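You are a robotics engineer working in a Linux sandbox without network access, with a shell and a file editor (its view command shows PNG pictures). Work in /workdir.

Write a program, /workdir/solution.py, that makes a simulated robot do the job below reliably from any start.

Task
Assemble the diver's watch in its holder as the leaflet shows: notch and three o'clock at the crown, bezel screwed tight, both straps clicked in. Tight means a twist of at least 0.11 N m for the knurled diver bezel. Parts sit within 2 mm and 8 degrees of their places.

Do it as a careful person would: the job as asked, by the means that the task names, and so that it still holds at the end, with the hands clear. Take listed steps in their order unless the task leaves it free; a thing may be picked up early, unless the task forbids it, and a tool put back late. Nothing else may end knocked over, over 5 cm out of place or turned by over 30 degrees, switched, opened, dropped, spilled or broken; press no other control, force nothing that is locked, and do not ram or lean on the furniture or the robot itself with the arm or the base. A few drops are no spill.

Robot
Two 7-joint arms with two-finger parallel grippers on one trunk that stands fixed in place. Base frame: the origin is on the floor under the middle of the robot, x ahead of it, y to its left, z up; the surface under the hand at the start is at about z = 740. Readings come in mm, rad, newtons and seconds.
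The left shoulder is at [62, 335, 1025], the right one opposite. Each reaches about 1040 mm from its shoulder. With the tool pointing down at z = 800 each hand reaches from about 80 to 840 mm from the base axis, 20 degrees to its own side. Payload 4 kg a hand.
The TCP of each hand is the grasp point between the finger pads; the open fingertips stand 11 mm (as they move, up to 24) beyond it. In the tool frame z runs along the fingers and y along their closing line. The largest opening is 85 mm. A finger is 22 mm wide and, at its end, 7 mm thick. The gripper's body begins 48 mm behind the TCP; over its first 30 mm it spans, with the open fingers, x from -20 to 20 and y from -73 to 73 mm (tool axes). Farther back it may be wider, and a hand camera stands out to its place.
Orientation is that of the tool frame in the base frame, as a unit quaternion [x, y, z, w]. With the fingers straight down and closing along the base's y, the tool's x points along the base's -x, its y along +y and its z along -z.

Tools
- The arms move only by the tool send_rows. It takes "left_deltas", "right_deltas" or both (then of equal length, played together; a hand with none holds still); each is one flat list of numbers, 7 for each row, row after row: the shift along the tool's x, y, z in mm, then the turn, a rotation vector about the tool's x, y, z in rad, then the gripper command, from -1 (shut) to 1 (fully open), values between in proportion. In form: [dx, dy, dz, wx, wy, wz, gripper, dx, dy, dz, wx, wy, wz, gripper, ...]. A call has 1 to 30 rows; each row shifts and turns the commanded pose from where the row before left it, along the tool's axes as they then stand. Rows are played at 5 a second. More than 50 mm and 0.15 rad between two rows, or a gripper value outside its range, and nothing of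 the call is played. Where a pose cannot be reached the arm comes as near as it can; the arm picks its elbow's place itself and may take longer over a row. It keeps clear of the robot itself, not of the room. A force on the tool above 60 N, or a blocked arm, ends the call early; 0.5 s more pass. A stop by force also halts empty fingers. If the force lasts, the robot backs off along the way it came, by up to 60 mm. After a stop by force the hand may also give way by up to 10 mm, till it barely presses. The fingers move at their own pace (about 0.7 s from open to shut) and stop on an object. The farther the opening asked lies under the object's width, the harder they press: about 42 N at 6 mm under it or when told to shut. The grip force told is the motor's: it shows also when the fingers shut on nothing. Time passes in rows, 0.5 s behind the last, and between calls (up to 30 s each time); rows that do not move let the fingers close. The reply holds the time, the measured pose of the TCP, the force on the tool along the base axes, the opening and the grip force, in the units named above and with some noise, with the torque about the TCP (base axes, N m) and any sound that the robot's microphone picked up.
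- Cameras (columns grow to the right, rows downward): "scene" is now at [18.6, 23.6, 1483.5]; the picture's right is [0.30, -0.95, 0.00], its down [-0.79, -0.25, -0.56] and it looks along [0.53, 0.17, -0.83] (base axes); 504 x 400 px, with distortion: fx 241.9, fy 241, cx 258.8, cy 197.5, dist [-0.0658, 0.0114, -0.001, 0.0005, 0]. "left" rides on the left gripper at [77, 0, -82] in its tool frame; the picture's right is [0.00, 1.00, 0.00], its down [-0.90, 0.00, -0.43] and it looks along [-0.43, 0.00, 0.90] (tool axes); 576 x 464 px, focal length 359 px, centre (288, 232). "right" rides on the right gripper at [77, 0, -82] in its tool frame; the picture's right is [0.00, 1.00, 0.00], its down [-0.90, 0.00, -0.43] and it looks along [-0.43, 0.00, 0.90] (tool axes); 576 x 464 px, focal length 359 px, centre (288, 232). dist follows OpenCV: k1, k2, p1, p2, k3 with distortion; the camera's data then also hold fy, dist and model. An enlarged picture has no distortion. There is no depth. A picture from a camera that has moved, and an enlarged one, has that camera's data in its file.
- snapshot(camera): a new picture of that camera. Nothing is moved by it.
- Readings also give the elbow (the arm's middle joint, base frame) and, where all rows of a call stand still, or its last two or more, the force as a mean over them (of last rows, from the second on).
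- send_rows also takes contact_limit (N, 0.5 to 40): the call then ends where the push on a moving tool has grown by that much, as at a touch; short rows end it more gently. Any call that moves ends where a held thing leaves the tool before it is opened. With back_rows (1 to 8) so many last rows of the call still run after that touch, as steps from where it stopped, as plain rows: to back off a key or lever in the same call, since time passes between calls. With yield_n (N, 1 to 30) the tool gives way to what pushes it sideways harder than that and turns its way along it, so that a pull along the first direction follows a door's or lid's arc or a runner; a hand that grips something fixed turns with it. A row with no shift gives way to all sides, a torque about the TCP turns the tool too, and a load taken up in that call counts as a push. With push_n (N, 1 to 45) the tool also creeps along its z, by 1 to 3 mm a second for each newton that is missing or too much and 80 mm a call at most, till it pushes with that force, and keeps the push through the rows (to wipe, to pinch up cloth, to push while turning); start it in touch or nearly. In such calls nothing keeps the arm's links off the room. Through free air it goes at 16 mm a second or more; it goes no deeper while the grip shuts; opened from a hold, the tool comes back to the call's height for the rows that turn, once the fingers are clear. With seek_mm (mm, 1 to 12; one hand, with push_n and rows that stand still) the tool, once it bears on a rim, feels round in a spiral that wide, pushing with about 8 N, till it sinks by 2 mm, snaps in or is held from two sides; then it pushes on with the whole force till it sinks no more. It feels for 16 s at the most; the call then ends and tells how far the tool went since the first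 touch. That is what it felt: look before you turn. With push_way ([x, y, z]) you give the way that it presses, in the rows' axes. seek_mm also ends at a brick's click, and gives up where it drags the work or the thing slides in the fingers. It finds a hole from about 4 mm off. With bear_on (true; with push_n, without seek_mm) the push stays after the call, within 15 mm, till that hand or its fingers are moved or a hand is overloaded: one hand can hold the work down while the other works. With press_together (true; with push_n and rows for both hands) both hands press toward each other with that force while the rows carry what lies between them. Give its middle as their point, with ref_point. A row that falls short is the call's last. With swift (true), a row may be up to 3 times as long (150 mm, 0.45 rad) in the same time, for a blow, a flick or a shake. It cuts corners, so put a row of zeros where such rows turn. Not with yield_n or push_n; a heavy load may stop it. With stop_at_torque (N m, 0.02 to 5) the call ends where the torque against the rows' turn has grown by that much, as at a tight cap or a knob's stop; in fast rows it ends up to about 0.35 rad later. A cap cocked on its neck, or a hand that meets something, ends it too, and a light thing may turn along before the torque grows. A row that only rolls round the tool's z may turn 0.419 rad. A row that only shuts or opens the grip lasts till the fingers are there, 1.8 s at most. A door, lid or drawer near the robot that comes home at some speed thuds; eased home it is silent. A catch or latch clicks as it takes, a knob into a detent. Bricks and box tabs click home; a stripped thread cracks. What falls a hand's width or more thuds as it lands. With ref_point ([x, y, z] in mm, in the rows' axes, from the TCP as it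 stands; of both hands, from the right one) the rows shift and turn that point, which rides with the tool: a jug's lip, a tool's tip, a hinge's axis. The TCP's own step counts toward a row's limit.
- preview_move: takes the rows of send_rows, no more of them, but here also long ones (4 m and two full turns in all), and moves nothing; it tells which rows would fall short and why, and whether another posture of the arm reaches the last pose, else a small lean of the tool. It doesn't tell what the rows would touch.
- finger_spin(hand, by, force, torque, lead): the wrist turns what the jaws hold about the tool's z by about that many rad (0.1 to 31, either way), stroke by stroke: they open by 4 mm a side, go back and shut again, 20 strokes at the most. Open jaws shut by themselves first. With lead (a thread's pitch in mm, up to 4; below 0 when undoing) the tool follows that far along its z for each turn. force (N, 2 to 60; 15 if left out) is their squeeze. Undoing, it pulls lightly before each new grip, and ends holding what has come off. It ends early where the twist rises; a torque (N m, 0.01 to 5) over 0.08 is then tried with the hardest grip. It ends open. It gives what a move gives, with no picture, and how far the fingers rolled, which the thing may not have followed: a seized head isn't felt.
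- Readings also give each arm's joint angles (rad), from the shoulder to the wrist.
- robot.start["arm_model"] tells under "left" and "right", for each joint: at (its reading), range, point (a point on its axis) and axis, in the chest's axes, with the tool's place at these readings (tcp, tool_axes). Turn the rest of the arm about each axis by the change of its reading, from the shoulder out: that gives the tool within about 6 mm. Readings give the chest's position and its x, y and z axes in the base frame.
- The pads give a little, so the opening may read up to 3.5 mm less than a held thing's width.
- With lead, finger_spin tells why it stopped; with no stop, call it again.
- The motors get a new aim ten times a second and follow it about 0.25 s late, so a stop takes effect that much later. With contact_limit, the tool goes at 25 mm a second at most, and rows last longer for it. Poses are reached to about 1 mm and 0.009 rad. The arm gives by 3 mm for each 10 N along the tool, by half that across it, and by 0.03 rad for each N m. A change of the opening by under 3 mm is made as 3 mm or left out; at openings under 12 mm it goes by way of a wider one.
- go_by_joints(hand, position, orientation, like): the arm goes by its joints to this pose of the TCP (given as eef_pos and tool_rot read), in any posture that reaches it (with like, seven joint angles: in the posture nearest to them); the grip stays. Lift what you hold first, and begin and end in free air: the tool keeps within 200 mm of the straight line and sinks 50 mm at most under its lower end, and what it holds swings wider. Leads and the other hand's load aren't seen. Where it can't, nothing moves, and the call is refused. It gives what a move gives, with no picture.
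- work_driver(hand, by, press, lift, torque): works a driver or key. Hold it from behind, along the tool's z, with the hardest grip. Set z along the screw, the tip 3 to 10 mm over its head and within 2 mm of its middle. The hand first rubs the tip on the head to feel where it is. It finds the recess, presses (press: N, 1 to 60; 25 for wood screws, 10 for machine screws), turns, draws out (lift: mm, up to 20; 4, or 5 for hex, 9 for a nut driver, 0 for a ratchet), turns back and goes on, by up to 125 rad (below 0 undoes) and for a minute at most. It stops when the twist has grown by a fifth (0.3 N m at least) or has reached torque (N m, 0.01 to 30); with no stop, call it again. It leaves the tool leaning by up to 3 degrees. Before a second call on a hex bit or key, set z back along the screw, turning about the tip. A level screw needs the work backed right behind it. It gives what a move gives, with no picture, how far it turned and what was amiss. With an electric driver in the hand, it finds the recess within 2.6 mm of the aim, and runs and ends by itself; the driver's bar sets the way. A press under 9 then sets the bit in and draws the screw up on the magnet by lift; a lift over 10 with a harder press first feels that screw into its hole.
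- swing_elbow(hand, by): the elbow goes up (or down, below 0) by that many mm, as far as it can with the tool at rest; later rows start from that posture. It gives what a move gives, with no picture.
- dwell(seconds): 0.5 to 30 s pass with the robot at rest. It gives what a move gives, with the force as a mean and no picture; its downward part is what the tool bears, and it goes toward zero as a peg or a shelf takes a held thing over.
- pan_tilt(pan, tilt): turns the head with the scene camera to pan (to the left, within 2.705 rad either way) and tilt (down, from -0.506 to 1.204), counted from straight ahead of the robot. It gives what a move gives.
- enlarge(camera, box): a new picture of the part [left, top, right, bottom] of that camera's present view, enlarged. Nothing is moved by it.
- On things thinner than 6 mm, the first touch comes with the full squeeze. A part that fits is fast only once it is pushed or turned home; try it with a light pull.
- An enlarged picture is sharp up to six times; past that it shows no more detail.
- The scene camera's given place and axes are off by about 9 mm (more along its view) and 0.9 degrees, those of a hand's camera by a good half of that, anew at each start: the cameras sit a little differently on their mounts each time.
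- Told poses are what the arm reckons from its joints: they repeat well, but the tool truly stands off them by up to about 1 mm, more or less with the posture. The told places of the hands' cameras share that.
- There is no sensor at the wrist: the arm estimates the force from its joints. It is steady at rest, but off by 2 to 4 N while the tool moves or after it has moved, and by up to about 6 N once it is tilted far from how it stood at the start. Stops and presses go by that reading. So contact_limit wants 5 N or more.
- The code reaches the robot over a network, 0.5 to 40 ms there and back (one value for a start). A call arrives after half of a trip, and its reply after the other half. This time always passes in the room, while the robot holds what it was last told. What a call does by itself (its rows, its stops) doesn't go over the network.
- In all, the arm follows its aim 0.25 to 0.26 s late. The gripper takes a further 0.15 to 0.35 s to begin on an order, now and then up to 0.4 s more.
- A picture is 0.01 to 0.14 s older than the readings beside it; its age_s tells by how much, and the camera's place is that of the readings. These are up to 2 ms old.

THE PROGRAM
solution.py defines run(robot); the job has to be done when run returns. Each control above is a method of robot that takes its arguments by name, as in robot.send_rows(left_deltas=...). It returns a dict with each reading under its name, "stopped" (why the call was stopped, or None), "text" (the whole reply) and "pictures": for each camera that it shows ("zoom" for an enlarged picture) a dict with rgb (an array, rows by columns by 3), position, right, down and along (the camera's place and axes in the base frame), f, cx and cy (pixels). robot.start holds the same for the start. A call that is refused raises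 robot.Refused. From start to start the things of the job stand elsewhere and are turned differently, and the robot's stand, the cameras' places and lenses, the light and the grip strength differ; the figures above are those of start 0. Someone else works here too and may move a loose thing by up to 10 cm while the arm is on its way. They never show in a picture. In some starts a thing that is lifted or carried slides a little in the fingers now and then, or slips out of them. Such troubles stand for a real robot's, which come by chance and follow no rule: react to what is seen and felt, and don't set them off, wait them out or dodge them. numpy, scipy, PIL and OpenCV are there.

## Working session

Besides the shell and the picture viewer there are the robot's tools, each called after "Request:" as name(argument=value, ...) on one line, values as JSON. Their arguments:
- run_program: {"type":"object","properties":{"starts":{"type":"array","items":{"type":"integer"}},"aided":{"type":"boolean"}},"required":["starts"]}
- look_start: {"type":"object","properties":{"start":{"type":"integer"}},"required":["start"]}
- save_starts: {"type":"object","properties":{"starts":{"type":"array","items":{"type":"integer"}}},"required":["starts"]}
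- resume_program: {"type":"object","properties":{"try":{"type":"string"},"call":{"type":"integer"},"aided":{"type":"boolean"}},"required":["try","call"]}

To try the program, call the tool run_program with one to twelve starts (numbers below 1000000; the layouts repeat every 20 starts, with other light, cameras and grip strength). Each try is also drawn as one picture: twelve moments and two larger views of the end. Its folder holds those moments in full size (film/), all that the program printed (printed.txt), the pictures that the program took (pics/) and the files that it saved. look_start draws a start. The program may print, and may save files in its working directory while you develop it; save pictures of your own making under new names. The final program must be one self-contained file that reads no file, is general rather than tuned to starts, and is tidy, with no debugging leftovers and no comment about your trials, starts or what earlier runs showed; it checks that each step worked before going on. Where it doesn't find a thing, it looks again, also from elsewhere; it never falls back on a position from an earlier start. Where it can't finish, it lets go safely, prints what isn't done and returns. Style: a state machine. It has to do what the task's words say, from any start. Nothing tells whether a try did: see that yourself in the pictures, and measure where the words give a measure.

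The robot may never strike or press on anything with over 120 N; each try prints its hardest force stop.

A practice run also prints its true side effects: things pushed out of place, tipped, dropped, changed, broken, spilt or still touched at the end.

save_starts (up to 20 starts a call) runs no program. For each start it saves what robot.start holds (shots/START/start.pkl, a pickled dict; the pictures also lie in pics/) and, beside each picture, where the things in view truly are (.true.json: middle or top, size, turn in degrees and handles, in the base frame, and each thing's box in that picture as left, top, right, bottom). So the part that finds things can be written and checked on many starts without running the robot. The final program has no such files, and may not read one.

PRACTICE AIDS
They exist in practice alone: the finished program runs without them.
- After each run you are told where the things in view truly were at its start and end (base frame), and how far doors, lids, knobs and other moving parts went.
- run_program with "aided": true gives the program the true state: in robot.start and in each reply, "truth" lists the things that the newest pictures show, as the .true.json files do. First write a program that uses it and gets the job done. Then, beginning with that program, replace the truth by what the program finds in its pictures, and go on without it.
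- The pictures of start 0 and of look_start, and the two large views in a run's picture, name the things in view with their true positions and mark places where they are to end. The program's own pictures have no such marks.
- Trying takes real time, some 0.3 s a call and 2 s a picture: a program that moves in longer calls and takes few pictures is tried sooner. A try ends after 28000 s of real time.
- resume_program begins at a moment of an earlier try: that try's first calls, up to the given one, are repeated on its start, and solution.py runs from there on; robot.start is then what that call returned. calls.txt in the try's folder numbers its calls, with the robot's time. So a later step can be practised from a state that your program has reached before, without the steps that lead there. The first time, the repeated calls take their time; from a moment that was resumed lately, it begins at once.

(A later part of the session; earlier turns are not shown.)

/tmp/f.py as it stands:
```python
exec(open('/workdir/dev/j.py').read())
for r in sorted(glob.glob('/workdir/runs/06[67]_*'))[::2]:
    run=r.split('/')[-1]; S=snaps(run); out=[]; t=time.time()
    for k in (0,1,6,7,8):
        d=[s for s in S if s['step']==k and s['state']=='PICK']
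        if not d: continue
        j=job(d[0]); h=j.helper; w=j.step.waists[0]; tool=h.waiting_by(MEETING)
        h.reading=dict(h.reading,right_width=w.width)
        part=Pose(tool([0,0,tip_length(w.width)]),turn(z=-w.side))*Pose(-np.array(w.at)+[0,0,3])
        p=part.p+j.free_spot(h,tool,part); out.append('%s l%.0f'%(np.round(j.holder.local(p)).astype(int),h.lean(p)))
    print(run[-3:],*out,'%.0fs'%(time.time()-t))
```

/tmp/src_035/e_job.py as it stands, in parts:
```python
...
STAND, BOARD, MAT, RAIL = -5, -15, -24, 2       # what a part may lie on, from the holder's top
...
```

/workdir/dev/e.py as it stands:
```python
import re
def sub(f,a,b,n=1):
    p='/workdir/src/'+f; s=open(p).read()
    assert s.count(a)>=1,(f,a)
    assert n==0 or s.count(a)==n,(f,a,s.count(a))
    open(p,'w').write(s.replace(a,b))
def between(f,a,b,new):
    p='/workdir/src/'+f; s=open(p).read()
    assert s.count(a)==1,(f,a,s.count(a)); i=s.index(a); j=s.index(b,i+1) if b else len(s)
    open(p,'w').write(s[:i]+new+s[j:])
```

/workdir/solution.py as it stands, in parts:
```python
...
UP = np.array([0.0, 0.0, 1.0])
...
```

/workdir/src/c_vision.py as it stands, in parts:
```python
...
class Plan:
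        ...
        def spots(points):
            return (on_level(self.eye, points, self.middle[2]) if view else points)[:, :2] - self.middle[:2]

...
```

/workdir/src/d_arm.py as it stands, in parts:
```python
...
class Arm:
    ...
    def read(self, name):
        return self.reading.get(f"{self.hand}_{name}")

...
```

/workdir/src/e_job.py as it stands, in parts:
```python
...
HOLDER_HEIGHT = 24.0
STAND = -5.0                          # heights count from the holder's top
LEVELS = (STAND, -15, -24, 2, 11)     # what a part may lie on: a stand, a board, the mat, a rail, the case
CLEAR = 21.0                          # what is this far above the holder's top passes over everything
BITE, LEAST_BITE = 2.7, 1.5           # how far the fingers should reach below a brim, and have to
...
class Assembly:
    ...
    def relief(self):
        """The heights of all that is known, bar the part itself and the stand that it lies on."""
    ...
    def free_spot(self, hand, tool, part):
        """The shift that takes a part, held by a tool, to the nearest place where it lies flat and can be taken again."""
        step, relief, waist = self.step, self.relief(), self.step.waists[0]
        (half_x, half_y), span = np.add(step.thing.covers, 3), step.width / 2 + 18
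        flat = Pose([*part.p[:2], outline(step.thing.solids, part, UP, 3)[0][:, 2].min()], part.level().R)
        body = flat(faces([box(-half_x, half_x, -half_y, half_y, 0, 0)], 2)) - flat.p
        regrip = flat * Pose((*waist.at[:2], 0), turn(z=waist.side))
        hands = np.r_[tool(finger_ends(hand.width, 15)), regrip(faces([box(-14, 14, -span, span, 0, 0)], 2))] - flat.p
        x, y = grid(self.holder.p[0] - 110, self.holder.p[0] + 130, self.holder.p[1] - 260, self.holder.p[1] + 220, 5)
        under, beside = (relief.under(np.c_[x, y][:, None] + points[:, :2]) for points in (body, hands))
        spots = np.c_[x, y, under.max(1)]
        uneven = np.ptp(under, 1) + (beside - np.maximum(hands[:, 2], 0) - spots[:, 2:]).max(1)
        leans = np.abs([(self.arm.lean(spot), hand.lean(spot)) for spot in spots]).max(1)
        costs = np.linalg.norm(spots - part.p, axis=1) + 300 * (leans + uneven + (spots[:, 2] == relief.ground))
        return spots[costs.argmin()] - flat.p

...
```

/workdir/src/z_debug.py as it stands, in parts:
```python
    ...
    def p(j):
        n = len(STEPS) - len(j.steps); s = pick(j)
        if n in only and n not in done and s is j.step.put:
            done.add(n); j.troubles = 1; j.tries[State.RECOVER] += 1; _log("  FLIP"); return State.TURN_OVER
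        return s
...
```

```bash
cd /workdir; cat src/d_arm.py; cat src/z_debug.py | sed -n 1,160p
```

```text
# ---------------------------------------------------------------- the arm

DOWN = np.diag([1.0, -1.0, -1.0])      # fingers down, the camera on the side of +x
UPRIGHT_REACH = (245.0, 705.0)         # nearer to the shoulder or farther from it, the hand has to lean
WRIST_TURN = 140.0                     # how far to either side of the arm's direction the camera can stand
WRIST_TO_TIPS = 330.0
SMALL_STEP = 2.3                       # the shortest step that the arm follows well


def closing_along(bearing):
    """To which side the camera stands when the fingers close along a bearing."""
    return wrap(bearing + 115, 180) - 25


class Trouble(Exception):
    """Something did not go as planned."""


class Arm:
    """An arm with its gripper and camera. Keeps track of the pose that it has commanded."""

    def __init__(self, robot, hand):
        self.robot, self.hand, self.reading, self.heard = robot, hand, robot.start, ""
        self.aim = self.tool
        self.set_out = self.aim.p             # where the last move began
        self.opening = min(self.width, 85.0)
        chest = Pose(robot.start["chest position"], np.array(robot.start["chest axes"]).T)
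        self.shoulder = chest(robot.start["arm_model"][hand]["point"][1])
        picture = robot.start["pictures"][hand]
        self.told_mount = self.tool.inverse() * self.camera_of(picture)
        self.camera = Camera(self.told_mount)
        self.frame = np.array(picture["rgb"].shape[1::-1])
        self.focus, self.centre = picture["f"], np.array([picture["cx"], picture["cy"]])

    def read(self, name):
        return self.reading.get(f"{self.hand}_{name}")

    @staticmethod
    def camera_of(picture):
        axes = np.c_[picture["right"], picture["down"], picture["along"]]
        return Pose(picture["position"], Rotation.from_matrix(axes).as_matrix())

    @property
    def tool(self):
        return Pose(self.read("eef_pos"), Rotation.from_quat(self.read("tool_rot")).as_matrix())

    @property
    def width(self):
        return self.read("width")

    @property
    def tips(self):
        return self.tool([0, 0, tip_length(self.width)])

    @property
    def force(self):
        return np.array(self.read("mean force") or self.read("wrist_force"))

    @property
    def twist(self):
        return self.read("moment")[2]

    @property
    def holds(self):
        return self.read("grip_force") > 2.5 and self.width > 3

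    def call(self, control, **arguments):
        reply = getattr(self.robot, control)(**arguments)
        self.heard += "".join(line for line in reply["text"].splitlines() if line.startswith("heard"))
        if "left_eef_pos" in reply:
            self.reading = reply
        return reply

    def bearing(self, pose):
        """To which side of the hand the camera stands, within the range that the wrist can turn through."""
        middle = -15 if self.hand == "left" else 50
        return wrap(pose.yaw - middle) + middle

    def azimuth(self, point):
        return bearing_of(np.subtract(point[:2], self.shoulder[:2]))

    def lean(self, point):
        """How far the fingers have to tip outwards to reach a point."""
        away = math.dist(point[:2], self.shoulder[:2])
        return math.degrees(math.asin(np.clip((away - np.clip(away, *UPRIGHT_REACH)) / WRIST_TO_TIPS, -0.5, 0.5)))

    def over(self, tips, side, width, pitch=0):
        """The tool's pose with the fingertips at a point and the camera to that side.

        With a pitch the fingers point that much towards the side, and their low corners are at the point.
        """
        azimuth = self.azimuth(tips)
        if pitch:
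            return Pose(tips, turn(z=side) @ turn(y=-pitch) @ DOWN) * Pose((11, 0, -tip_length(width)))
        axes = turn(z=azimuth) @ turn(y=-self.lean(tips)) @ turn(z=side - azimuth) @ DOWN
        return Pose(tips, axes) * Pose((0, 0, -tip_length(width)))

    def way_to(self, goal, step, turn_step):
        """Evenly spaced poses from the commanded one to a goal, turning the way that the wrist can."""
        start, sides = self.aim, (self.bearing(self.aim), self.bearing(goal))
        first, last = turn(z=-sides[0]) @ start.R, turn(z=-sides[1]) @ goal.R
        nod = Rotation.from_matrix(last @ first.T).as_rotvec(degrees=True)
        count = math.ceil(max(np.linalg.norm(goal.p - start.p) / step,
                              (abs(sides[1] - sides[0]) + np.linalg.norm(nod)) / turn_step, 0.5))
        return [Pose(start.p + share * (goal.p - start.p),
                     turn(z=sides[0] + share * (sides[1] - sides[0])) @ turn(*(share * nod)) @ first)
                for share in np.arange(1, count + 1) / count]

    def rows_to(self, goal, step, turn_step):
        for pose in self.way_to(goal, step, turn_step):
            change, self.aim = self.aim.inverse() * pose, pose
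            yield [*change.p, *Rotation.from_matrix(change.R).as_rotvec()]

    def move(self, *goals, step=25.0, turn_step=8.0, rest=1, may_stop=False, **options):
        """Go through the goals, then stand still for some rows. Tells whether the move was stopped."""
        self.set_out = self.aim.p
        rows = [row for goal in goals for row in self.rows_to(goal, step, turn_step)] + [[0] * 6] * rest
        fell_short = False
        for first in range(0, len(rows), 30):
            numbers = [float(v) for row in rows[first:first + 30] for v in (*row, self.opening / 42.5 - 1)]
            reply = self.call("send_rows", **{f"{self.hand}_deltas": numbers}, **options)
            if reply["stopped"]:
                self.aim = self.tool
                if may_stop:
                    return True
                raise Trouble(reply["stopped"])
            fell_short |= "out of reach" in reply["text"]
        if fell_short:
            miss, self.aim = self.aim.inverse() * self.tool, self.tool
            if not may_stop and (np.linalg.norm(miss.p) > 4 or Rotation.from_matrix(miss.R).magnitude() > 0.05):
                raise Trouble("the place is out of reach")
        return False

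    def cross_to(self, goal):
        """Move in legs, and raise the elbow whenever a turn of the hand has swung it out towards the wall."""
        outside = self.hand == "left" and max(self.aim.p[1], goal.p[1]) > self.shoulder[1]
        for leg in self.way_to(goal, *((100, 24) if outside else (1000, 48))):
            elbow = Pose(self.shoulder, turn(z=self.azimuth(self.tool.p))).local(self.read("elbow"))
            if elbow[1] > (12 if outside else 20) and self.hand == "left" and self.tool.tilt < 30:
                self.call("swing_elbow", hand=self.hand, by=40)
            self.move(leg)

    def swing_to(self, goal):
        """Go by the joints, into the posture that has the elbow up and so away from any wall."""
        azimuth = math.radians(self.azimuth(goal.p))
        posture = [-azimuth, 0.4, 0, 1.8, 0, 1, azimuth - math.radians(self.bearing(goal))]
        stopped = self.call("go_by_joints", hand=self.hand, position=goal.p.tolist(), like=posture,
                            orientation=Rotation.from_matrix(goal.R).as_quat().tolist())["stopped"]
        self.aim = self.tool
        if stopped:
            raise Trouble(stopped)
        self.move(rest=2)

    def waiting_by(self, point):
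        """A pose with the fingers down, out of the other hand's way, from which to turn and point at that place."""
        return self.over([point[0] - 80, self.shoulder[1], point[2] + 60], 0, 0)

    def stand_up(self, point):
        """If the fingers point sideways at that place, draw them back and turn them down."""
        if self.tool.tilt > 45:
            self.move(self.tool * Pose((0, 0, -60)), step=10, may_stop=True)
            self.cross_to(self.waiting_by(point))

    def shift(self, by, **options):
        return self.move(self.aim.shifted(by), **options)

    def relax(self):
        """Stop pushing: command the pose that the hand has."""
        self.move(Pose(self.tool.p, self.aim.R), step=4, may_stop=True)

    def rise(self, by):
        """Straight up, gently when it is not far."""
        if by > 1:
            self.shift(UP * by, step=6 if by < 40 else 12, rest=0)

    def open_to(self, width):
        if abs(width - self.opening) > 0.1:
            self.opening = float(np.clip(width, 0, 85))
            if self.move(rest=3, may_stop=True):
                self.move(rest=3, may_stop=True)

    def land(self, goal, within=0.3, askew=2.0, back=UP):
        """Come to a pose exactly: each approach scatters a little, so repeat it until one is good."""
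        tips = [0, 0, tip_length(self.width)]
        short = 0
        for attempt in range(12):
            self.move(goal.shifted(3 * back), goal, step=6)
            miss, turned = self.tool(tips) - goal(tips), wrap(self.tool.yaw - goal.yaw)
            if max(math.hypot(*miss[:2]) / within, abs(turned) / askew) < 1 + attempt / 12 and abs(miss[2]) < 0.4:
                return
            short = short + 1 if miss @ back > 1 else 0
            if miss @ back > 2.5 or short > 2:
                break
            share = max(0.3, 0.8 / (attempt + 1))
            self.aim = Pose(self.aim.p + share * miss, turn(z=share * turned) @ self.aim.R)
        if np.linalg.norm(miss) > 1:
            raise Trouble("something is in the way of the hand")

    def feel(self, way, depth, limit):
        """Step along a way until the push has grown to the limit. Returns the push."""
        self.move(rest=2)
        idle, push, count = self.force, 0.0, math.ceil(depth / SMALL_STEP)
        for _ in range(count):
            self.shift(way * SMALL_STEP, rest=2)
            push = (idle - self.force) @ way
            if push > limit:
                break
        return push

    def picture(self, corner, share):
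        """An enlarged picture of a share of the camera's view, from that corner on."""
        corner = np.clip(corner, 0, (1 - share) * self.frame)
        bounds = [round(v) for v in (*corner, *(corner + share * self.frame))]
        picture = self.call("enlarge", camera=self.hand, box=bounds)["pictures"]["zoom"]
        axes = self.camera_of(picture).R @ self.told_mount.R.T
        return View(self.camera, picture, Pose(self.tool.p, axes), self.width)

    def look(self, point, size):
        """An enlarged picture that shows at least size mm round a point."""
        seen = (self.tool * self.camera.mount).local(point)
        share = np.clip(self.focus * size / seen[2] / self.frame[1], 1 / 6, 1)
        return self.picture(self.centre + self.focus * seen[:2] / seen[2] - share * self.frame / 2, share)

    def unwind(self):
        """Lift the empty hand and give the arm its usual posture."""
        self.shift(UP * max(0, TABLE_Z + 150 - self.tips[2]), step=12, may_stop=True)
        self.open_to(85)
        self.swing_to(self.over(self.tips + UP * 30, 0, 85))

    def look_down_from(self, eye):
        """Enlarged pictures that together show all there is under a place, bar the strip behind the fingers."""
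        self.rise(TABLE_Z + 150 - self.tips[2])
        self.open_to(85)
        self.swing_to(Pose(eye, turn(z=-90) @ DOWN) * self.told_mount.inverse())
        views = [self.picture(self.frame * [across, down], 0.38) for down in (0, 0.36) for across in (0, 0.31, 0.62)]
        self.swing_to(self.over([*eye[:2], TABLE_Z + 180], 0, 85))
        return views

    def park(self):
        """Up and out of the other hand's way, to its own side."""
        self.rise(TABLE_Z + 260 - self.tips[2])
        self.cross_to(Pose([self.aim.p[0], 1.15 * self.shoulder[1], self.aim.p[2]], self.aim.R))




# ======== development only ========
import pickle as _pk, time as _time, traceback as _tb
np.set_printoptions(suppress=True, precision=2, linewidth=200)
_D = dict(job=None, n=0, views=0, state="", log=open("log.txt", "w"), truth={})
def _log(*a):
    print(*a, file=_D["log"], flush=True)
def _ps(p): return "%s yaw %.1f tilt %.1f" % (p.p, p.yaw, p.tilt)
def _rel(p):
    j = _D["job"]
    return _ps(j.holder.inverse() * p) if j and j.holder else _ps(p)
_call = Arm.call
def _dcall(self, control, **k):
    r = _call(self, control, **k); _D["n"] += 1
    extra = [x for x in r["text"].splitlines() if x.startswith(("heard", "stopped")) or "leant" in x or "out of reach" in x and control == "send_rows"]
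    if extra: _log("      !", _D["n"], control, [x[:160] for x in extra])
    if control == "send_rows" and _D["state"] in ("CLICK", "TIGHTEN", "SLIDE_IN", "LAY_ON", "CENTRE", "SQUARE", "NUDGE", "FEEL", "DRAG", "STIR", "SHOVE") and _D["job"].holder:
        h = _D["job"].holder
        _log("      .", _D["n"], "tips", h.local(self.tips), "b %.1f" % wrap(self.tool.yaw - h.yaw), "F", self.force @ h.R, "Mz", self.twist, "w", self.width, self.read("grip_force"))
    if control != "enlarge" and _D["state"] == "TURN_OVER":
        _log("      .", _D["n"], self.hand, "tips", self.tips, "z", self.tool.R[:, 2], "off %.1f" % np.linalg.norm(self.tool.p - self.aim.p), "F", self.force, "w", self.width, self.read("grip_force"), self.read("joint angles"), self.read("elbow"))
    if "left_elbow" in r and r["left_elbow"][1] > _D.get("elbow", 300) + 10:
        _D["elbow"] = r["left_elbow"][1]; _log("      elbow", r["left_elbow"], self.tool.p, r["left_joint angles"])
    for t in r.get("truth", []):
        if any(w in t["name"] for w in ("diver", "casing", "dial movement", "orange dial", "parts board")):
            v = (t["centre"], t["yaw"], t["tilt"], t["foot_top_z"])
            if _D["truth"].get(t["name"]) != v:
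                _D["truth"][t["name"]] = v; _log("      T", t["name"], *v)
    return r
Arm.call = _dcall
_picture = Arm.picture
def _dpicture(self, *a):
    v = _picture(self, *a); _D["views"] += 1; v.id = _D["views"]
    j = _D["job"]; P = lambda p: None if p is None else (p.p, p.R)
    _pk.dump(dict(rgb=v.raw, f=v.f, centre=v.centre, tool=P(v.tool), width=v.width, mount=P(v.camera.mount), gain=v.camera.gain.copy(),
                  state=_D["state"], step=len(STEPS) - len(j.steps), holder=P(j.holder), case=P(j.case), held=P(j.held), part=P(j.part), truth=dict(_D["truth"])),
             open("v%03d.pkl" % v.id, "wb"))
    return v
Arm.picture = _dpicture
_fit = fit
def fit(views, thing, pose, doubt, others=(), about=None):
    p, met = _fit(views, thing, pose, doubt, others, about)
    d = (about or pose).inverse() * p * pose.inverse() * (about or pose)
    _log("    fit", thing.name, [v.id for v in views], _rel(p), "met %.2f" % met, "moved", d.p, Rotation.from_matrix(d.R).as_rotvec(degrees=True))
    _pk.dump((thing.name, [v.id for v in views], (p.p, p.R), met, (pose.p, pose.R), doubt, [(t.name, (q.p, q.R)) for t, q in others], about and (about.p, about.R), _D["state"]), open("fits.pkl", "ab"))
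    return p, met
_turned = turned_to_key
def turned_to_key(views, thing, pose):
    r = _turned(views, thing, pose); _log("    key", thing.name, "%.2f" % r[1]); return r
_calibrate = calibrate
def calibrate(camera, told, holder, sightings):
    h, miss = _calibrate(camera, told, holder, sightings)
    d = told.inverse() * camera.mount
    _log("    cal", d.p, Rotation.from_matrix(d.R).as_rotvec(degrees=True), _ps(h), "miss %.2f" % miss)
    return h, miss
_survey = survey
def survey(views, things, middle, taken, bounds=(-np.inf, np.inf), changed=None):
    r = _survey(views, things, middle, taken, bounds, changed)
    if changed is not None: _log("    stray", _D["job"].stray)
    if changed is not None: cv2.imwrite("changed%03d.png" % views[0].id, np.uint8(changed * 255))
    for t, ps_ in r.items(): _log("    survey", t.name, [(*np.round(p.p[:2]).tolist(), round(p.yaw)) for p in ps_])
    return r
_land = Arm.land
def _dland(self, goal, *a, **k):
    n = _D["n"]
    try: _land(self, goal, *a, **k)
    finally:
        t = [0, 0, tip_length(self.width)]
        _log("    land", _D["n"] - n, self.tool(t) - goal(t), "yaw %.2f" % wrap(self.tool.yaw - goal.yaw), "F", self.force)
Arm.land = _dland
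_P = lambda p: None if p is None else (p.p, p.R)
_Q = lambda p: None if p is None else Pose(*p)
def _snap(j, name):
    a = j.arm
    _pk.dump(dict(n=_D["n"], state=name, step=len(STEPS) - len(j.steps), holder=_P(j.holder), case=_P(j.case), part=_P(j.part), held=_P(j.held), placed=j.placed,
                  places={t.name: [_P(p) for p in ps] for t, ps in j.places.items()}, aim=_P(a.aim), opening=a.opening, shoulder=a.shoulder, told=_P(a.told_mount), mount=_P(a.camera.mount),
                  gain=a.camera.gain.copy(), frame=a.frame, focus=a.focus, centre=a.centre, heard=a.heard, boards=[(BOARDS.index(b), _P(p)) for b, p in j.boards], grip3=j.grip and (_P(j.grip.tool), j.grip.width, _P(j.grip.part), _P(j.grip.laid), j.grip.waist and vars(j.grip.waist), j.grip.grounded), troubles=j.troubles, lost_at=_P(j.lost_at), tries={k.name: v for k, v in j.tries.items() if k.name != name}), open("snap.pkl", "ab"))
def _restore(robot, d):
    _init = Arm.__init__
    def init(a, robot, hand):
        a.robot, a.hand, a.reading, a.heard = robot, hand, robot.start, d["heard"]
        if hand == "right":
            a.shoulder = d["shoulder"] * [1, -1, 1]
            if "right_eef_pos" in robot.start: a.aim, a.opening = a.tool, min(85, a.width)
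            return
        a.aim, a.opening, a.shoulder, a.told_mount = _Q(d["aim"]) or a.tool, d["opening"], d["shoulder"], _Q(d["told"])
        a.camera = Camera(_Q(d["mount"])); a.camera.gain = d["gain"] if "gain" in d else 1.08 / d["white"]; a.frame, a.focus, a.centre = d["frame"], d["focus"], d["centre"]
    Arm.__init__ = init
    j = Assembly(robot); _D["n"] = d["n"]; _D["job"] = j
    j.steps = STEPS[d["step"]:]; j.calibrated = True; j.arm.set_out = j.arm.aim.p
    j.holder, j.case, j.part, j.held, j.placed = _Q(d["holder"]), _Q(d["case"]), _Q(d["part"]), _Q(d["held"]), d["placed"]
    by = {t.name: t for t in SURVEY_ORDER + [HOLDER]}
    j.places = {by[k]: [_Q(p) for p in v] for k, v in d["places"].items()}
    j.tries = Counter({State[k]: v for k, v in d["tries"].items()})
    j.boards = [(BOARDS[i], _Q(p)) for i, p in d.get("boards", [])]; j.troubles = d.get("troubles", 0); j.lost_at = _Q(d.get("lost_at"))
    g = d.get("grip3"); j.grip = g and Grip(_Q(g[0]), g[1], _Q(g[2]), _Q(g[3]), g[4] and Waist(**g[4]), g[5])
    return j
def _resume(b):
    import base64
    d = _D["snap"] = _pk.loads(base64.b64decode(b))
    return lambda robot: _restore(robot, d).run(State[d["state"]])
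def _wrap(name):
    f = getattr(Assembly, name.lower())
    def g(self):
        _D["job"], _D["state"] = self, name
        _snap(self, name)
        if _D.get("stop") == (name, len(STEPS) - len(self.steps)): return State.END
        _log("%s %s  call %d t %.0f cpu %.0f w %.1f/%.1f" % (name, self.step.thing.name if self.steps else "", _D["n"], self.arm.reading["time_s"], _time.process_time(), self.arm.width, self.arm.reading["left_grip_force"]),
             ("holder " + _ps(self.holder)) if name == "FIND" and len(self.steps) == 9 else "")
        try: return f(self)
        except Exception as e:
            _log("  TROUBLE", repr(e)); raise
    setattr(Assembly, name.lower(), g)
for _s in State:
    if hasattr(Assembly, _s.name.lower()): _wrap(_s.name)
_best = Assembly.best_grip
def _dbest(self):
    x = _best(self)
    if x: _log("    grip of", "part", _ps(self.part), "side %.0f" % x.tool.yaw, "tips", x.tool([0, 0, tip_length(x.width)]) - self.part.p, "w %.1f" % x.width, "FACE" if not x.waist else "pitch %d" % x.waist.pitch, "aside" if x.laid else "", "grounded", x.grounded)
    else: _log("    grip of none, part", _ps(self.part))
    return x
Assembly.best_grip = _dbest
def _stress(drops=1, only=range(9), seed=0):
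    rng = np.random.default_rng(seed + int(_time.time())); done = Counter(); cross = Arm.cross_to
    def cross_to(a, goal):
        j = _D["job"]; n = len(STEPS) - len(j.steps)
        if j.held is None or _D["state"] not in ("SET_DOWN", "SLIDE_IN", "LAY_ON") or done[n] >= drops or n not in only: return cross(a, goal)
        done[n] += 1; j.troubles = 0
        way = a.way_to(goal, 25, 8); k = int(rng.integers(0, max(1, len(way) - 1)))
        rows = list(a.rows_to(goal, 25, 8))[:k + 3]
        _log("  DROP at row", k, "of", len(way))
        a.opening, a.set_out = a.width - 3, way[0].p
        a.call("send_rows", left_deltas=[float(v) for i, r in enumerate(rows) for v in (*r, ((j.grip.width + 8) if i >= k else j.grip.width - j.step.squeeze) / 42.5 - 1)])
        a.opening, a.aim = j.grip.width + 8, a.tool
        a.move(rest=3, may_stop=True)
        raise Trouble("dropped on purpose")
    Arm.cross_to = cross_to

def _flip(only=(0, 1, 2, 6)):
    done = set(); pick = Assembly.pick
    def p(j):
        n = len(STEPS) - len(j.steps); s = pick(j)
        if n in only and n not in done and s is j.step.put:
            done.add(n); j.troubles = 1; j.tries[State.RECOVER] += 1; _log("  FLIP"); return State.TURN_OVER
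        return s
    Assembly.pick = p

_leave = Assembly.leave
def _dleave(j):
    if not j.steps and j.arm.width > 20:
        for step in STEPS[7:]:
            seat = j.case * Pose(step.seat)
            views = j.views_of((seat.p + j.holder.p) / 2 + UP * 6, j.holder.yaw, 70 + abs(step.seat[1]))
            p, met = fit(views, step.thing, seat, step.thing.doubt(1.5, .8, 1, 3), [w for w in j.watch if w[0] is not step.thing])
            _log("  FINAL", step.thing.name, _ps(seat.inverse() * p), "%.2f" % met)
    return _leave(j)
Assembly.leave = _dleave
```

```bash
cd /workdir; python3 - <<'E'
exec(open('dev/e.py').read())
sub('e_job.py','''        costs = np.linalg.norm(spots - part.p, axis=1) + 300 * (leans + uneven + (spots[:, 2] == relief.ground))
''','''        off_board = np.interp(spots[:, 2] - self.holder.p[2], (MAT, BOARD_TOP, STAND), (1, 0, 100))
        costs = np.linalg.norm(spots - part.p, axis=1) + 300 * (leans + uneven + off_board)
''')
sub('e_job.py','''STAND = -5.0                          # heights count from the holder's top
LEVELS = (STAND, -15, -24, 2, 11)     # what a part may lie on: a stand, a board, the mat, a rail, the case
''','''STAND, BOARD_TOP, MAT = -5, -15, -24  # heights count from the holder's top
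LEVELS = (STAND, BOARD_TOP, MAT, 2, 11)               # what a part may lie on; the last two are a rail and the case
''')
E
grep -n "BOARD_TOP\|\bMAT\b\|HOLDER_HEIGHT" src/*.py | cut -c1-150; dev/build.sh; python3 /tmp/f.py
```

```text
src/e_job.py:132:HOLDER_HEIGHT = 24.0
src/e_job.py:133:STAND, BOARD_TOP, MAT = -5, -15, -24  # heights count from the holder's top
src/e_job.py:134:LEVELS = (STAND, BOARD_TOP, MAT, 2, 11)               # what a part may lie on; the last two are a rail and the case
src/e_job.py:221:        return Relief(self.holder.p - UP * HOLDER_HEIGHT, bodies)
src/e_job.py:369:        places = survey(self.overview, [HOLDER], [*self.outlook[:2], TABLE_Z + HOLDER_HEIGHT], [])[HOLDER]
src/e_job.py:607:        off_board = np.interp(spots[:, 2] - self.holder.p[2], (MAT, BOARD_TOP, STAND), (1, 0, 100))
2131 solution.py
200 [112  33 -15] l0 [172  28 -15] l0 [167  28 -15] l0 [127  48 -15] l0 [158 -67 -15] l0 3s
202 [127   8 -15] l0 [172  23 -15] l0 [167  28 -15] l0 [153 -97 -15] l0 [258 -77 -15] l0 2s
204 [182  23 -15] l0 [212  33 -15] l0 [217  38 -15] l0 [ 213 -102  -15] l0 [253 -77 -15] l0 2s
206 [137   8 -15] l0 [167  18 -15] l0 [177  23 -15] l0 [163 -97 -15] l0 [258 -42 -15] l0 2s
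208 [178  22 -15] l0 [193   2 -15] l0 [233   7 -15] l0 [ 257 -108  -15] l0 [ 177 -108  -15] l0 2s
205 [178  22 -15] l0 [248  17 -15] l0 [243  22 -15] l0 [187 -48 -15] l0 [252 -93 -15] l0 2s
211 [ 98  32 -15] l0 [168  37 -15] l0 [168  42 -15] l0 [112 -43 -15] l0 [177 -78 -15] l0 2s
213 [183  37 -15] l0 [198  17 -15] l0 [243  32 -15] l0 [ 257 -103  -15] l0 [212 -48 -15] l0 2s
215 [157  28 -15] l0 [212  38 -15] l0 [207  38 -15] l0 [178 -92 -15] l0 [228 -72 -15] l0 2s
217 [218 122 -15] l0 [183   7 -15] l0 [178  12 -15] l0 [147 -93 -15] l0 [252 -88 -15] l0 2s
219 [223 122 -15] l0 [173   2 -15] l0 [188  12 -15] l0 [ 177 -103  -15] l0 [257 -13 -15] l0 2s
```

```bash
cd /workdir; cat src/b_things.py
```

```text
# ---------------------------------------------------------------- the things

@dataclass(eq=False)
class Thing:
    name: str
    solids: list
    top: float                                   # height of the face seen from above
    covers: tuple                                # half its extent along x and y
    plain: float                                 # score above which a match is taken seriously
    tints: list                                  # (colour, where it is, where it is not)
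    key: list = field(default_factory=list)      # edges that tell how a round body is turned
    blank: list = field(default_factory=list)    # edges that are missing at its key
    leans: list = field(default_factory=list)    # how it may be rolled and pitched where it has fallen
    sure: float = 0.25                           # share of its edges that a true fit meets at the least
    like: object = None                          # a part of the watch that can be mistaken for it
    round: bool = False
    clear: bool = False

    @property
    def reach(self):
        return max(self.covers)

    @property
    def height(self):
        return max(solid.high for solid in self.solids)

    def doubt(self, across, up, tilt, yaw):
        """Doubts for a fit. A turn that leaves the thing looking the same is not fitted."""
        lying = all(getattr(solid, "lying", False) for solid in self.solids)
        return across, across, up, 0.01 if lying else tilt, tilt, 0.01 if self.round and not self.key else yaw


def flat_ring(inner, outer, z):
    return [Tube(inner, outer, z, z)]


def tipped(tilt, ways):
    return [(tilt * math.cos(way), tilt * math.sin(way)) for way in np.arange(ways) * 2 * np.pi / ways]


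ROUND_LEANS = tipped(12, 6) + tipped(24, 12) + tipped(36, 12) + tipped(48, 16) + tipped(58, 18)
STRAP_LEANS = [*itertools.product([0], (-88, -68, -48, -28, 28, 48, 68, 88)), *itertools.product((-8, 8), (-20, 0, 20))]

RAILS = [box(-5.9, 5.9, 36, 97, -24, 1.6), box(-5.9, 5.9, -122, -36, -24, 1.6)]
PINS = corners(19.4, 18.95)
SCREWS = corners(29.5, 29.5)
HOLDER = Thing(
    "holder",
    [box(-22.25, 22.25, -22.25, 22.25, -18.2, -0.2), box(-35.75, 35.75, -35.75, 35.75, -24, -17.8), *RAILS,
     *[Tube(0, radius, low, high, at) for at in PINS for radius, low, high in ((3, 0, 4.8), (1.5, 6.2, 6.2))],
     *[Tube(0, radius, z, z, at) for at in SCREWS for radius, z in ((3.65, -16.5), (2.65, -15.7))]],
    top=2, covers=(38, 60), plain=0.14, sure=0.25,
    tints=[("pale", [RAILS[0]], [box(13, 19, 42, 97, 2, 2), box(-19, -13, 42, 97, 2, 2), box(-15, 15, 103, 122, 2, 2)]),
           ("pale", [RAILS[1]], [box(13, 19, -122, -42, 2, 2), box(-19, -13, -122, -42, 2, 2)])])

CASE = Thing(
    "case",
    [Tube(19.45, 20.6, 1.8, 10.55), Tube(20.15, 21.2, 6.7, 11.3), Tube(19.8, 23.4, 1.7, 6.7), Tube(0, 21, 0, 1.8),
     *[box(x - 1.27, x + 1.27, y - 6.1, y + 6.1, 1.3, 6.4) for x, y in corners(13.84, 23.1)],
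     box(-12.7, 12.7, 21.5, 28.8, 1, 1.85), box(-12.7, 12.7, -28.8, -21.5, 1, 1.85)],
    top=8, covers=(26, 32), plain=0.28, leans=ROUND_LEANS,
    tints=[("pale", flat_ring(0, 22, 8), [box(27, 32, -20, 20, 8, 8), box(-32, -27, -20, 20, 8, 8)])],
    key=[line((x + side, y - 4), (x + side, y + 4), 6.4) for x, y in corners(13.84, 25) for side in (-1.27, 1.27)])

RING = Thing(
    "casing ring", [Tube(15.1, 19, 0, 5.25)],
    top=5.25, covers=(21, 21), plain=0.35, leans=ROUND_LEANS, sure=0.35, round=True,
    tints=[("pale", flat_ring(15.6, 18.5, 5.25), flat_ring(0, 10, 5.25) + flat_ring(22, 25, 5.25))],
    key=[line((14.8, y), (18.7, y), 5.25) for y in (-3.35, 3.35)],
    blank=[line((x, -2.5), (x, 2.5), 5.25) for x in (15, 18.9)])

MOVEMENT = Thing(
    "movement", [Tube(0, 19, 4.7, 5.5), Tube(0, 14.5, 0, 4.7)],
    top=5.5, covers=(21, 21), plain=0.22, leans=ROUND_LEANS, round=True,
    tints=[("blue", flat_ring(0, 18.5, 5.5), flat_ring(20.5, 23, 5.5))],
    key=[Prism([(0, 13.7), (1.75, 16.85), (-1.75, 16.85)], 5.5, 5.5),
         *[stripe(30 * hour, 14.55, 16.85, 0.62, 5.5) for hour in range(1, 12)]],
    blank=[stripe(0, 15.2, 16.6, 0.62, 5.5)])

CROWN = Thing(
    "crown", [Tube(0, radius, x0, x1, (0, 4.4), lying=True)
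              for radius, x0, x1 in ((4.25, 4.6, 9.7), (3.35, 9.2, 10.9), (0.65, -10.4, 5))],
    top=5, covers=(12, 6), plain=0.1, leans=[(0, -13), (0, 15), (0, 30)], sure=0.22, like=CASE,
    tints=[("pale", [box(5, 10.3, -3.5, 3.5, 6, 6)],
            [box(13, 16, -7, 7, 5, 5), box(3, 13, 6.5, 9, 5, 5), box(3, 13, -9, -6.5, 5, 5)]),
           ("pale", [box(-10, 4, -0.3, 0.3, 5, 5)],
            [box(-10, 2.5, 2, 4, 5, 5), box(-10, 2.5, -4, -2, 5, 5), box(-17, -13, -2, 2, 5, 5)])])

DIAL_RING = Thing(
    "dial ring", [Tube(17.1, 18.95, 0, 2)],
    top=2, covers=(21, 21), plain=0.25, leans=ROUND_LEANS, round=True,
    tints=[("orange", flat_ring(17.3, 18.8, 2), flat_ring(12, 15, 2) + flat_ring(21, 24, 2))])

CRYSTAL = Thing(
    "crystal", [Tube(0, 19.1, 0.25, 2.65), Tube(0, 18.45, 3.3, 3.3)],
    top=3.3, covers=(21, 21), plain=0.45, leans=ROUND_LEANS, like=DIAL_RING, round=True, clear=True, tints=[])

BEZEL = Thing(
    "bezel", [Tube(17.85, 22.75, 6.2, 7.3), Tube(21.5, 23.45, 0, 5.7), Tube(21, 22.6, 5.2, 6.7)],
    top=7.3, covers=(25, 25), plain=0.3, leans=ROUND_LEANS, round=True,
    tints=[("blue", flat_ring(18.3, 22.3, 7.3), flat_ring(0, 16, 7.3) + flat_ring(25, 28, 7.3))])

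CLOSED_CASE = replace(CASE, solids=CASE.solids + [Tube(t.inner, t.outer, t.low + 6.9, t.high + 6.9) for t in BEZEL.solids])

SHORT_STRAP = Thing(
    "short strap", [band(-44, 12.05, 29.5, 10, 0, 3.4), box(-11, 11, 9.9, 16.9, 0, 4.3)],
    top=3.4, covers=(14, 47), plain=0.3, leans=STRAP_LEANS,
    tints=[("blue", [band(-43, 11, 29, 9.3, 3.4, 3.4)],
            [box(14, 18, -44, 30, 3.4, 3.4), box(-18, -14, -44, 30, 3.4, 3.4),
             box(-12, 12, -60, -46, 3.4, 3.4), box(-12, 12, 32, 46, 3.4, 3.4)])])

LONG_STRAP = Thing(
    "long strap", [Prism([(-4, -56.75), (4, -56.75), (10, -44.75), (12, 56.75), (-12, 56.75), (-10, -44.75)], 0, 3.4)],
    top=3.4, covers=(14, 59), plain=0.33, leans=STRAP_LEANS,
    tints=[("blue", [band(-44, 9.3, 56, 11, 3.4, 3.4), band(-56, 3.5, -44, 9.3, 3.4, 3.4)],
            [box(14, 18, -57, 57, 3.4, 3.4), box(-18, -14, -57, 57, 3.4, 3.4),
             box(-12, 12, -66, -59, 3.4, 3.4), box(-12, 12, 59, 66, 3.4, 3.4)])])


def underside(thing, tints, key=()):
    """How a thing looks when it lies upside down."""
    solids = [copy(solid) for solid in thing.solids]
    for solid in solids:
        solid.low, solid.high = thing.height - solid.high, thing.height - solid.low
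    return replace(thing, solids=solids, top=thing.height, tints=tints, key=list(key), blank=[])


UNDERSIDES = {
    CASE: underside(CASE, CASE.tints, [Prism(mark.corners, 10, 10) for mark in CASE.key]),
    RING: underside(RING, RING.tints),
    MOVEMENT: underside(MOVEMENT, [("blue", flat_ring(16.5, 18.5, 0.8), flat_ring(0, 12, 5.5) + flat_ring(22, 24, 0.8))]),
    BEZEL: underside(BEZEL, [("blue", flat_ring(18, 19.3, 1.1), flat_ring(0, 15, 1.1) + flat_ring(25, 28, 7.3))])}

# The two boards that the parts come on: where on its board each part lies, and the stand under it.
BOARD_HALF = (75, 135)
BOARD = [box(-BOARD_HALF[0], BOARD_HALF[0], -BOARD_HALF[1], BOARD_HALF[1], -19, -10)]
BOARDS = [
    {CASE: ((36, 88), [Tube(0, 17, -10, 0)]),
     RING: ((-38, 50), [Tube(0, 18, -10, 0), Tube(0, 14.5, 0, 2)]),
     MOVEMENT: ((36, -5), [Tube(0, 11, -10, 0)]),
     DIAL_RING: ((-38, -60), [stripe(bearing, -18.2, 18.2, 5, 1) for bearing in (-45, 45)]),
     CRYSTAL: ((36, -95), [Tube(0, 14, -10, 0)])},
    {CROWN: ((-42, 95), [box(-6, -2, -4, 4, -10, 6), box(4, 10, -3, 3, -10, 0)]),
     BEZEL: ((36, 95), [Tube(0, 22, -10, 0), Tube(0, 17, 0, 2)]),
     SHORT_STRAP: ((-36, -42.5), [box(-7, 7, y - 3, y + 3, -10, 0) for y in (-37, 0)]),
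     LONG_STRAP: ((36, -45), [box(-7, 7, y - 3, y + 3, -10, 0) for y in (-38, 38)])}]


def tip_length(width):
    """How far the fingertips stand beyond the TCP at an opening."""
    return 57.15 * math.sqrt(1 - (width / 114.3 - 0.096) ** 2) - 33.1


def finger_ends(width, room=0.0):
    """Points in the lower part of both fingers, in the tool frame, and on their way to opening by more room."""
    points = []
    for back in (0, 6, 12, 20, 27, 35, 45, 55):
        half, thick = (12, 8) if back < 30 else (15, back - 15)
        x, y = grid(-half, half, width / 2, (width + room) / 2 + thick, 1.5 + back / 20)
        points += [np.c_[x, side * y, np.full_like(x, tip_length(width) - back)] for side in (-1, 1)]
    return np.vstack(points)


def fingers(width):
    """Both fingers in the tool frame, a little oversize: they hide what is behind them."""
    inner, tip = width / 2 - 0.3, tip_length(width) + 1.2
    return [solid for side in (-1, 1) for solid in (
        box(-11.6, 11.6, *sorted((side * inner, side * (inner + 8.5))), -80, tip),
        box(-15, 15, *sorted((side * (inner + 5), side * (inner + 35))), -80, tip - 30))]
```

```bash
cd /workdir; python3 - <<'E'
exec(open('dev/e.py').read())
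sub('e_job.py','HOLDER_HEIGHT = 24.0\n','')
sub('e_job.py','self.holder.p - UP * HOLDER_HEIGHT','self.holder.p + UP * MAT')
sub('e_job.py','TABLE_Z + HOLDER_HEIGHT','TABLE_Z - MAT')
E
cp -r src /tmp/src_071; dev/build.sh; tail -3 solution.py
```

```text
2130 solution.py
            _log("  FINAL", step.thing.name, _ps(seat.inverse() * p), "%.2f" % met)
    return _leave(j)
Assembly.leave = _dleave
```

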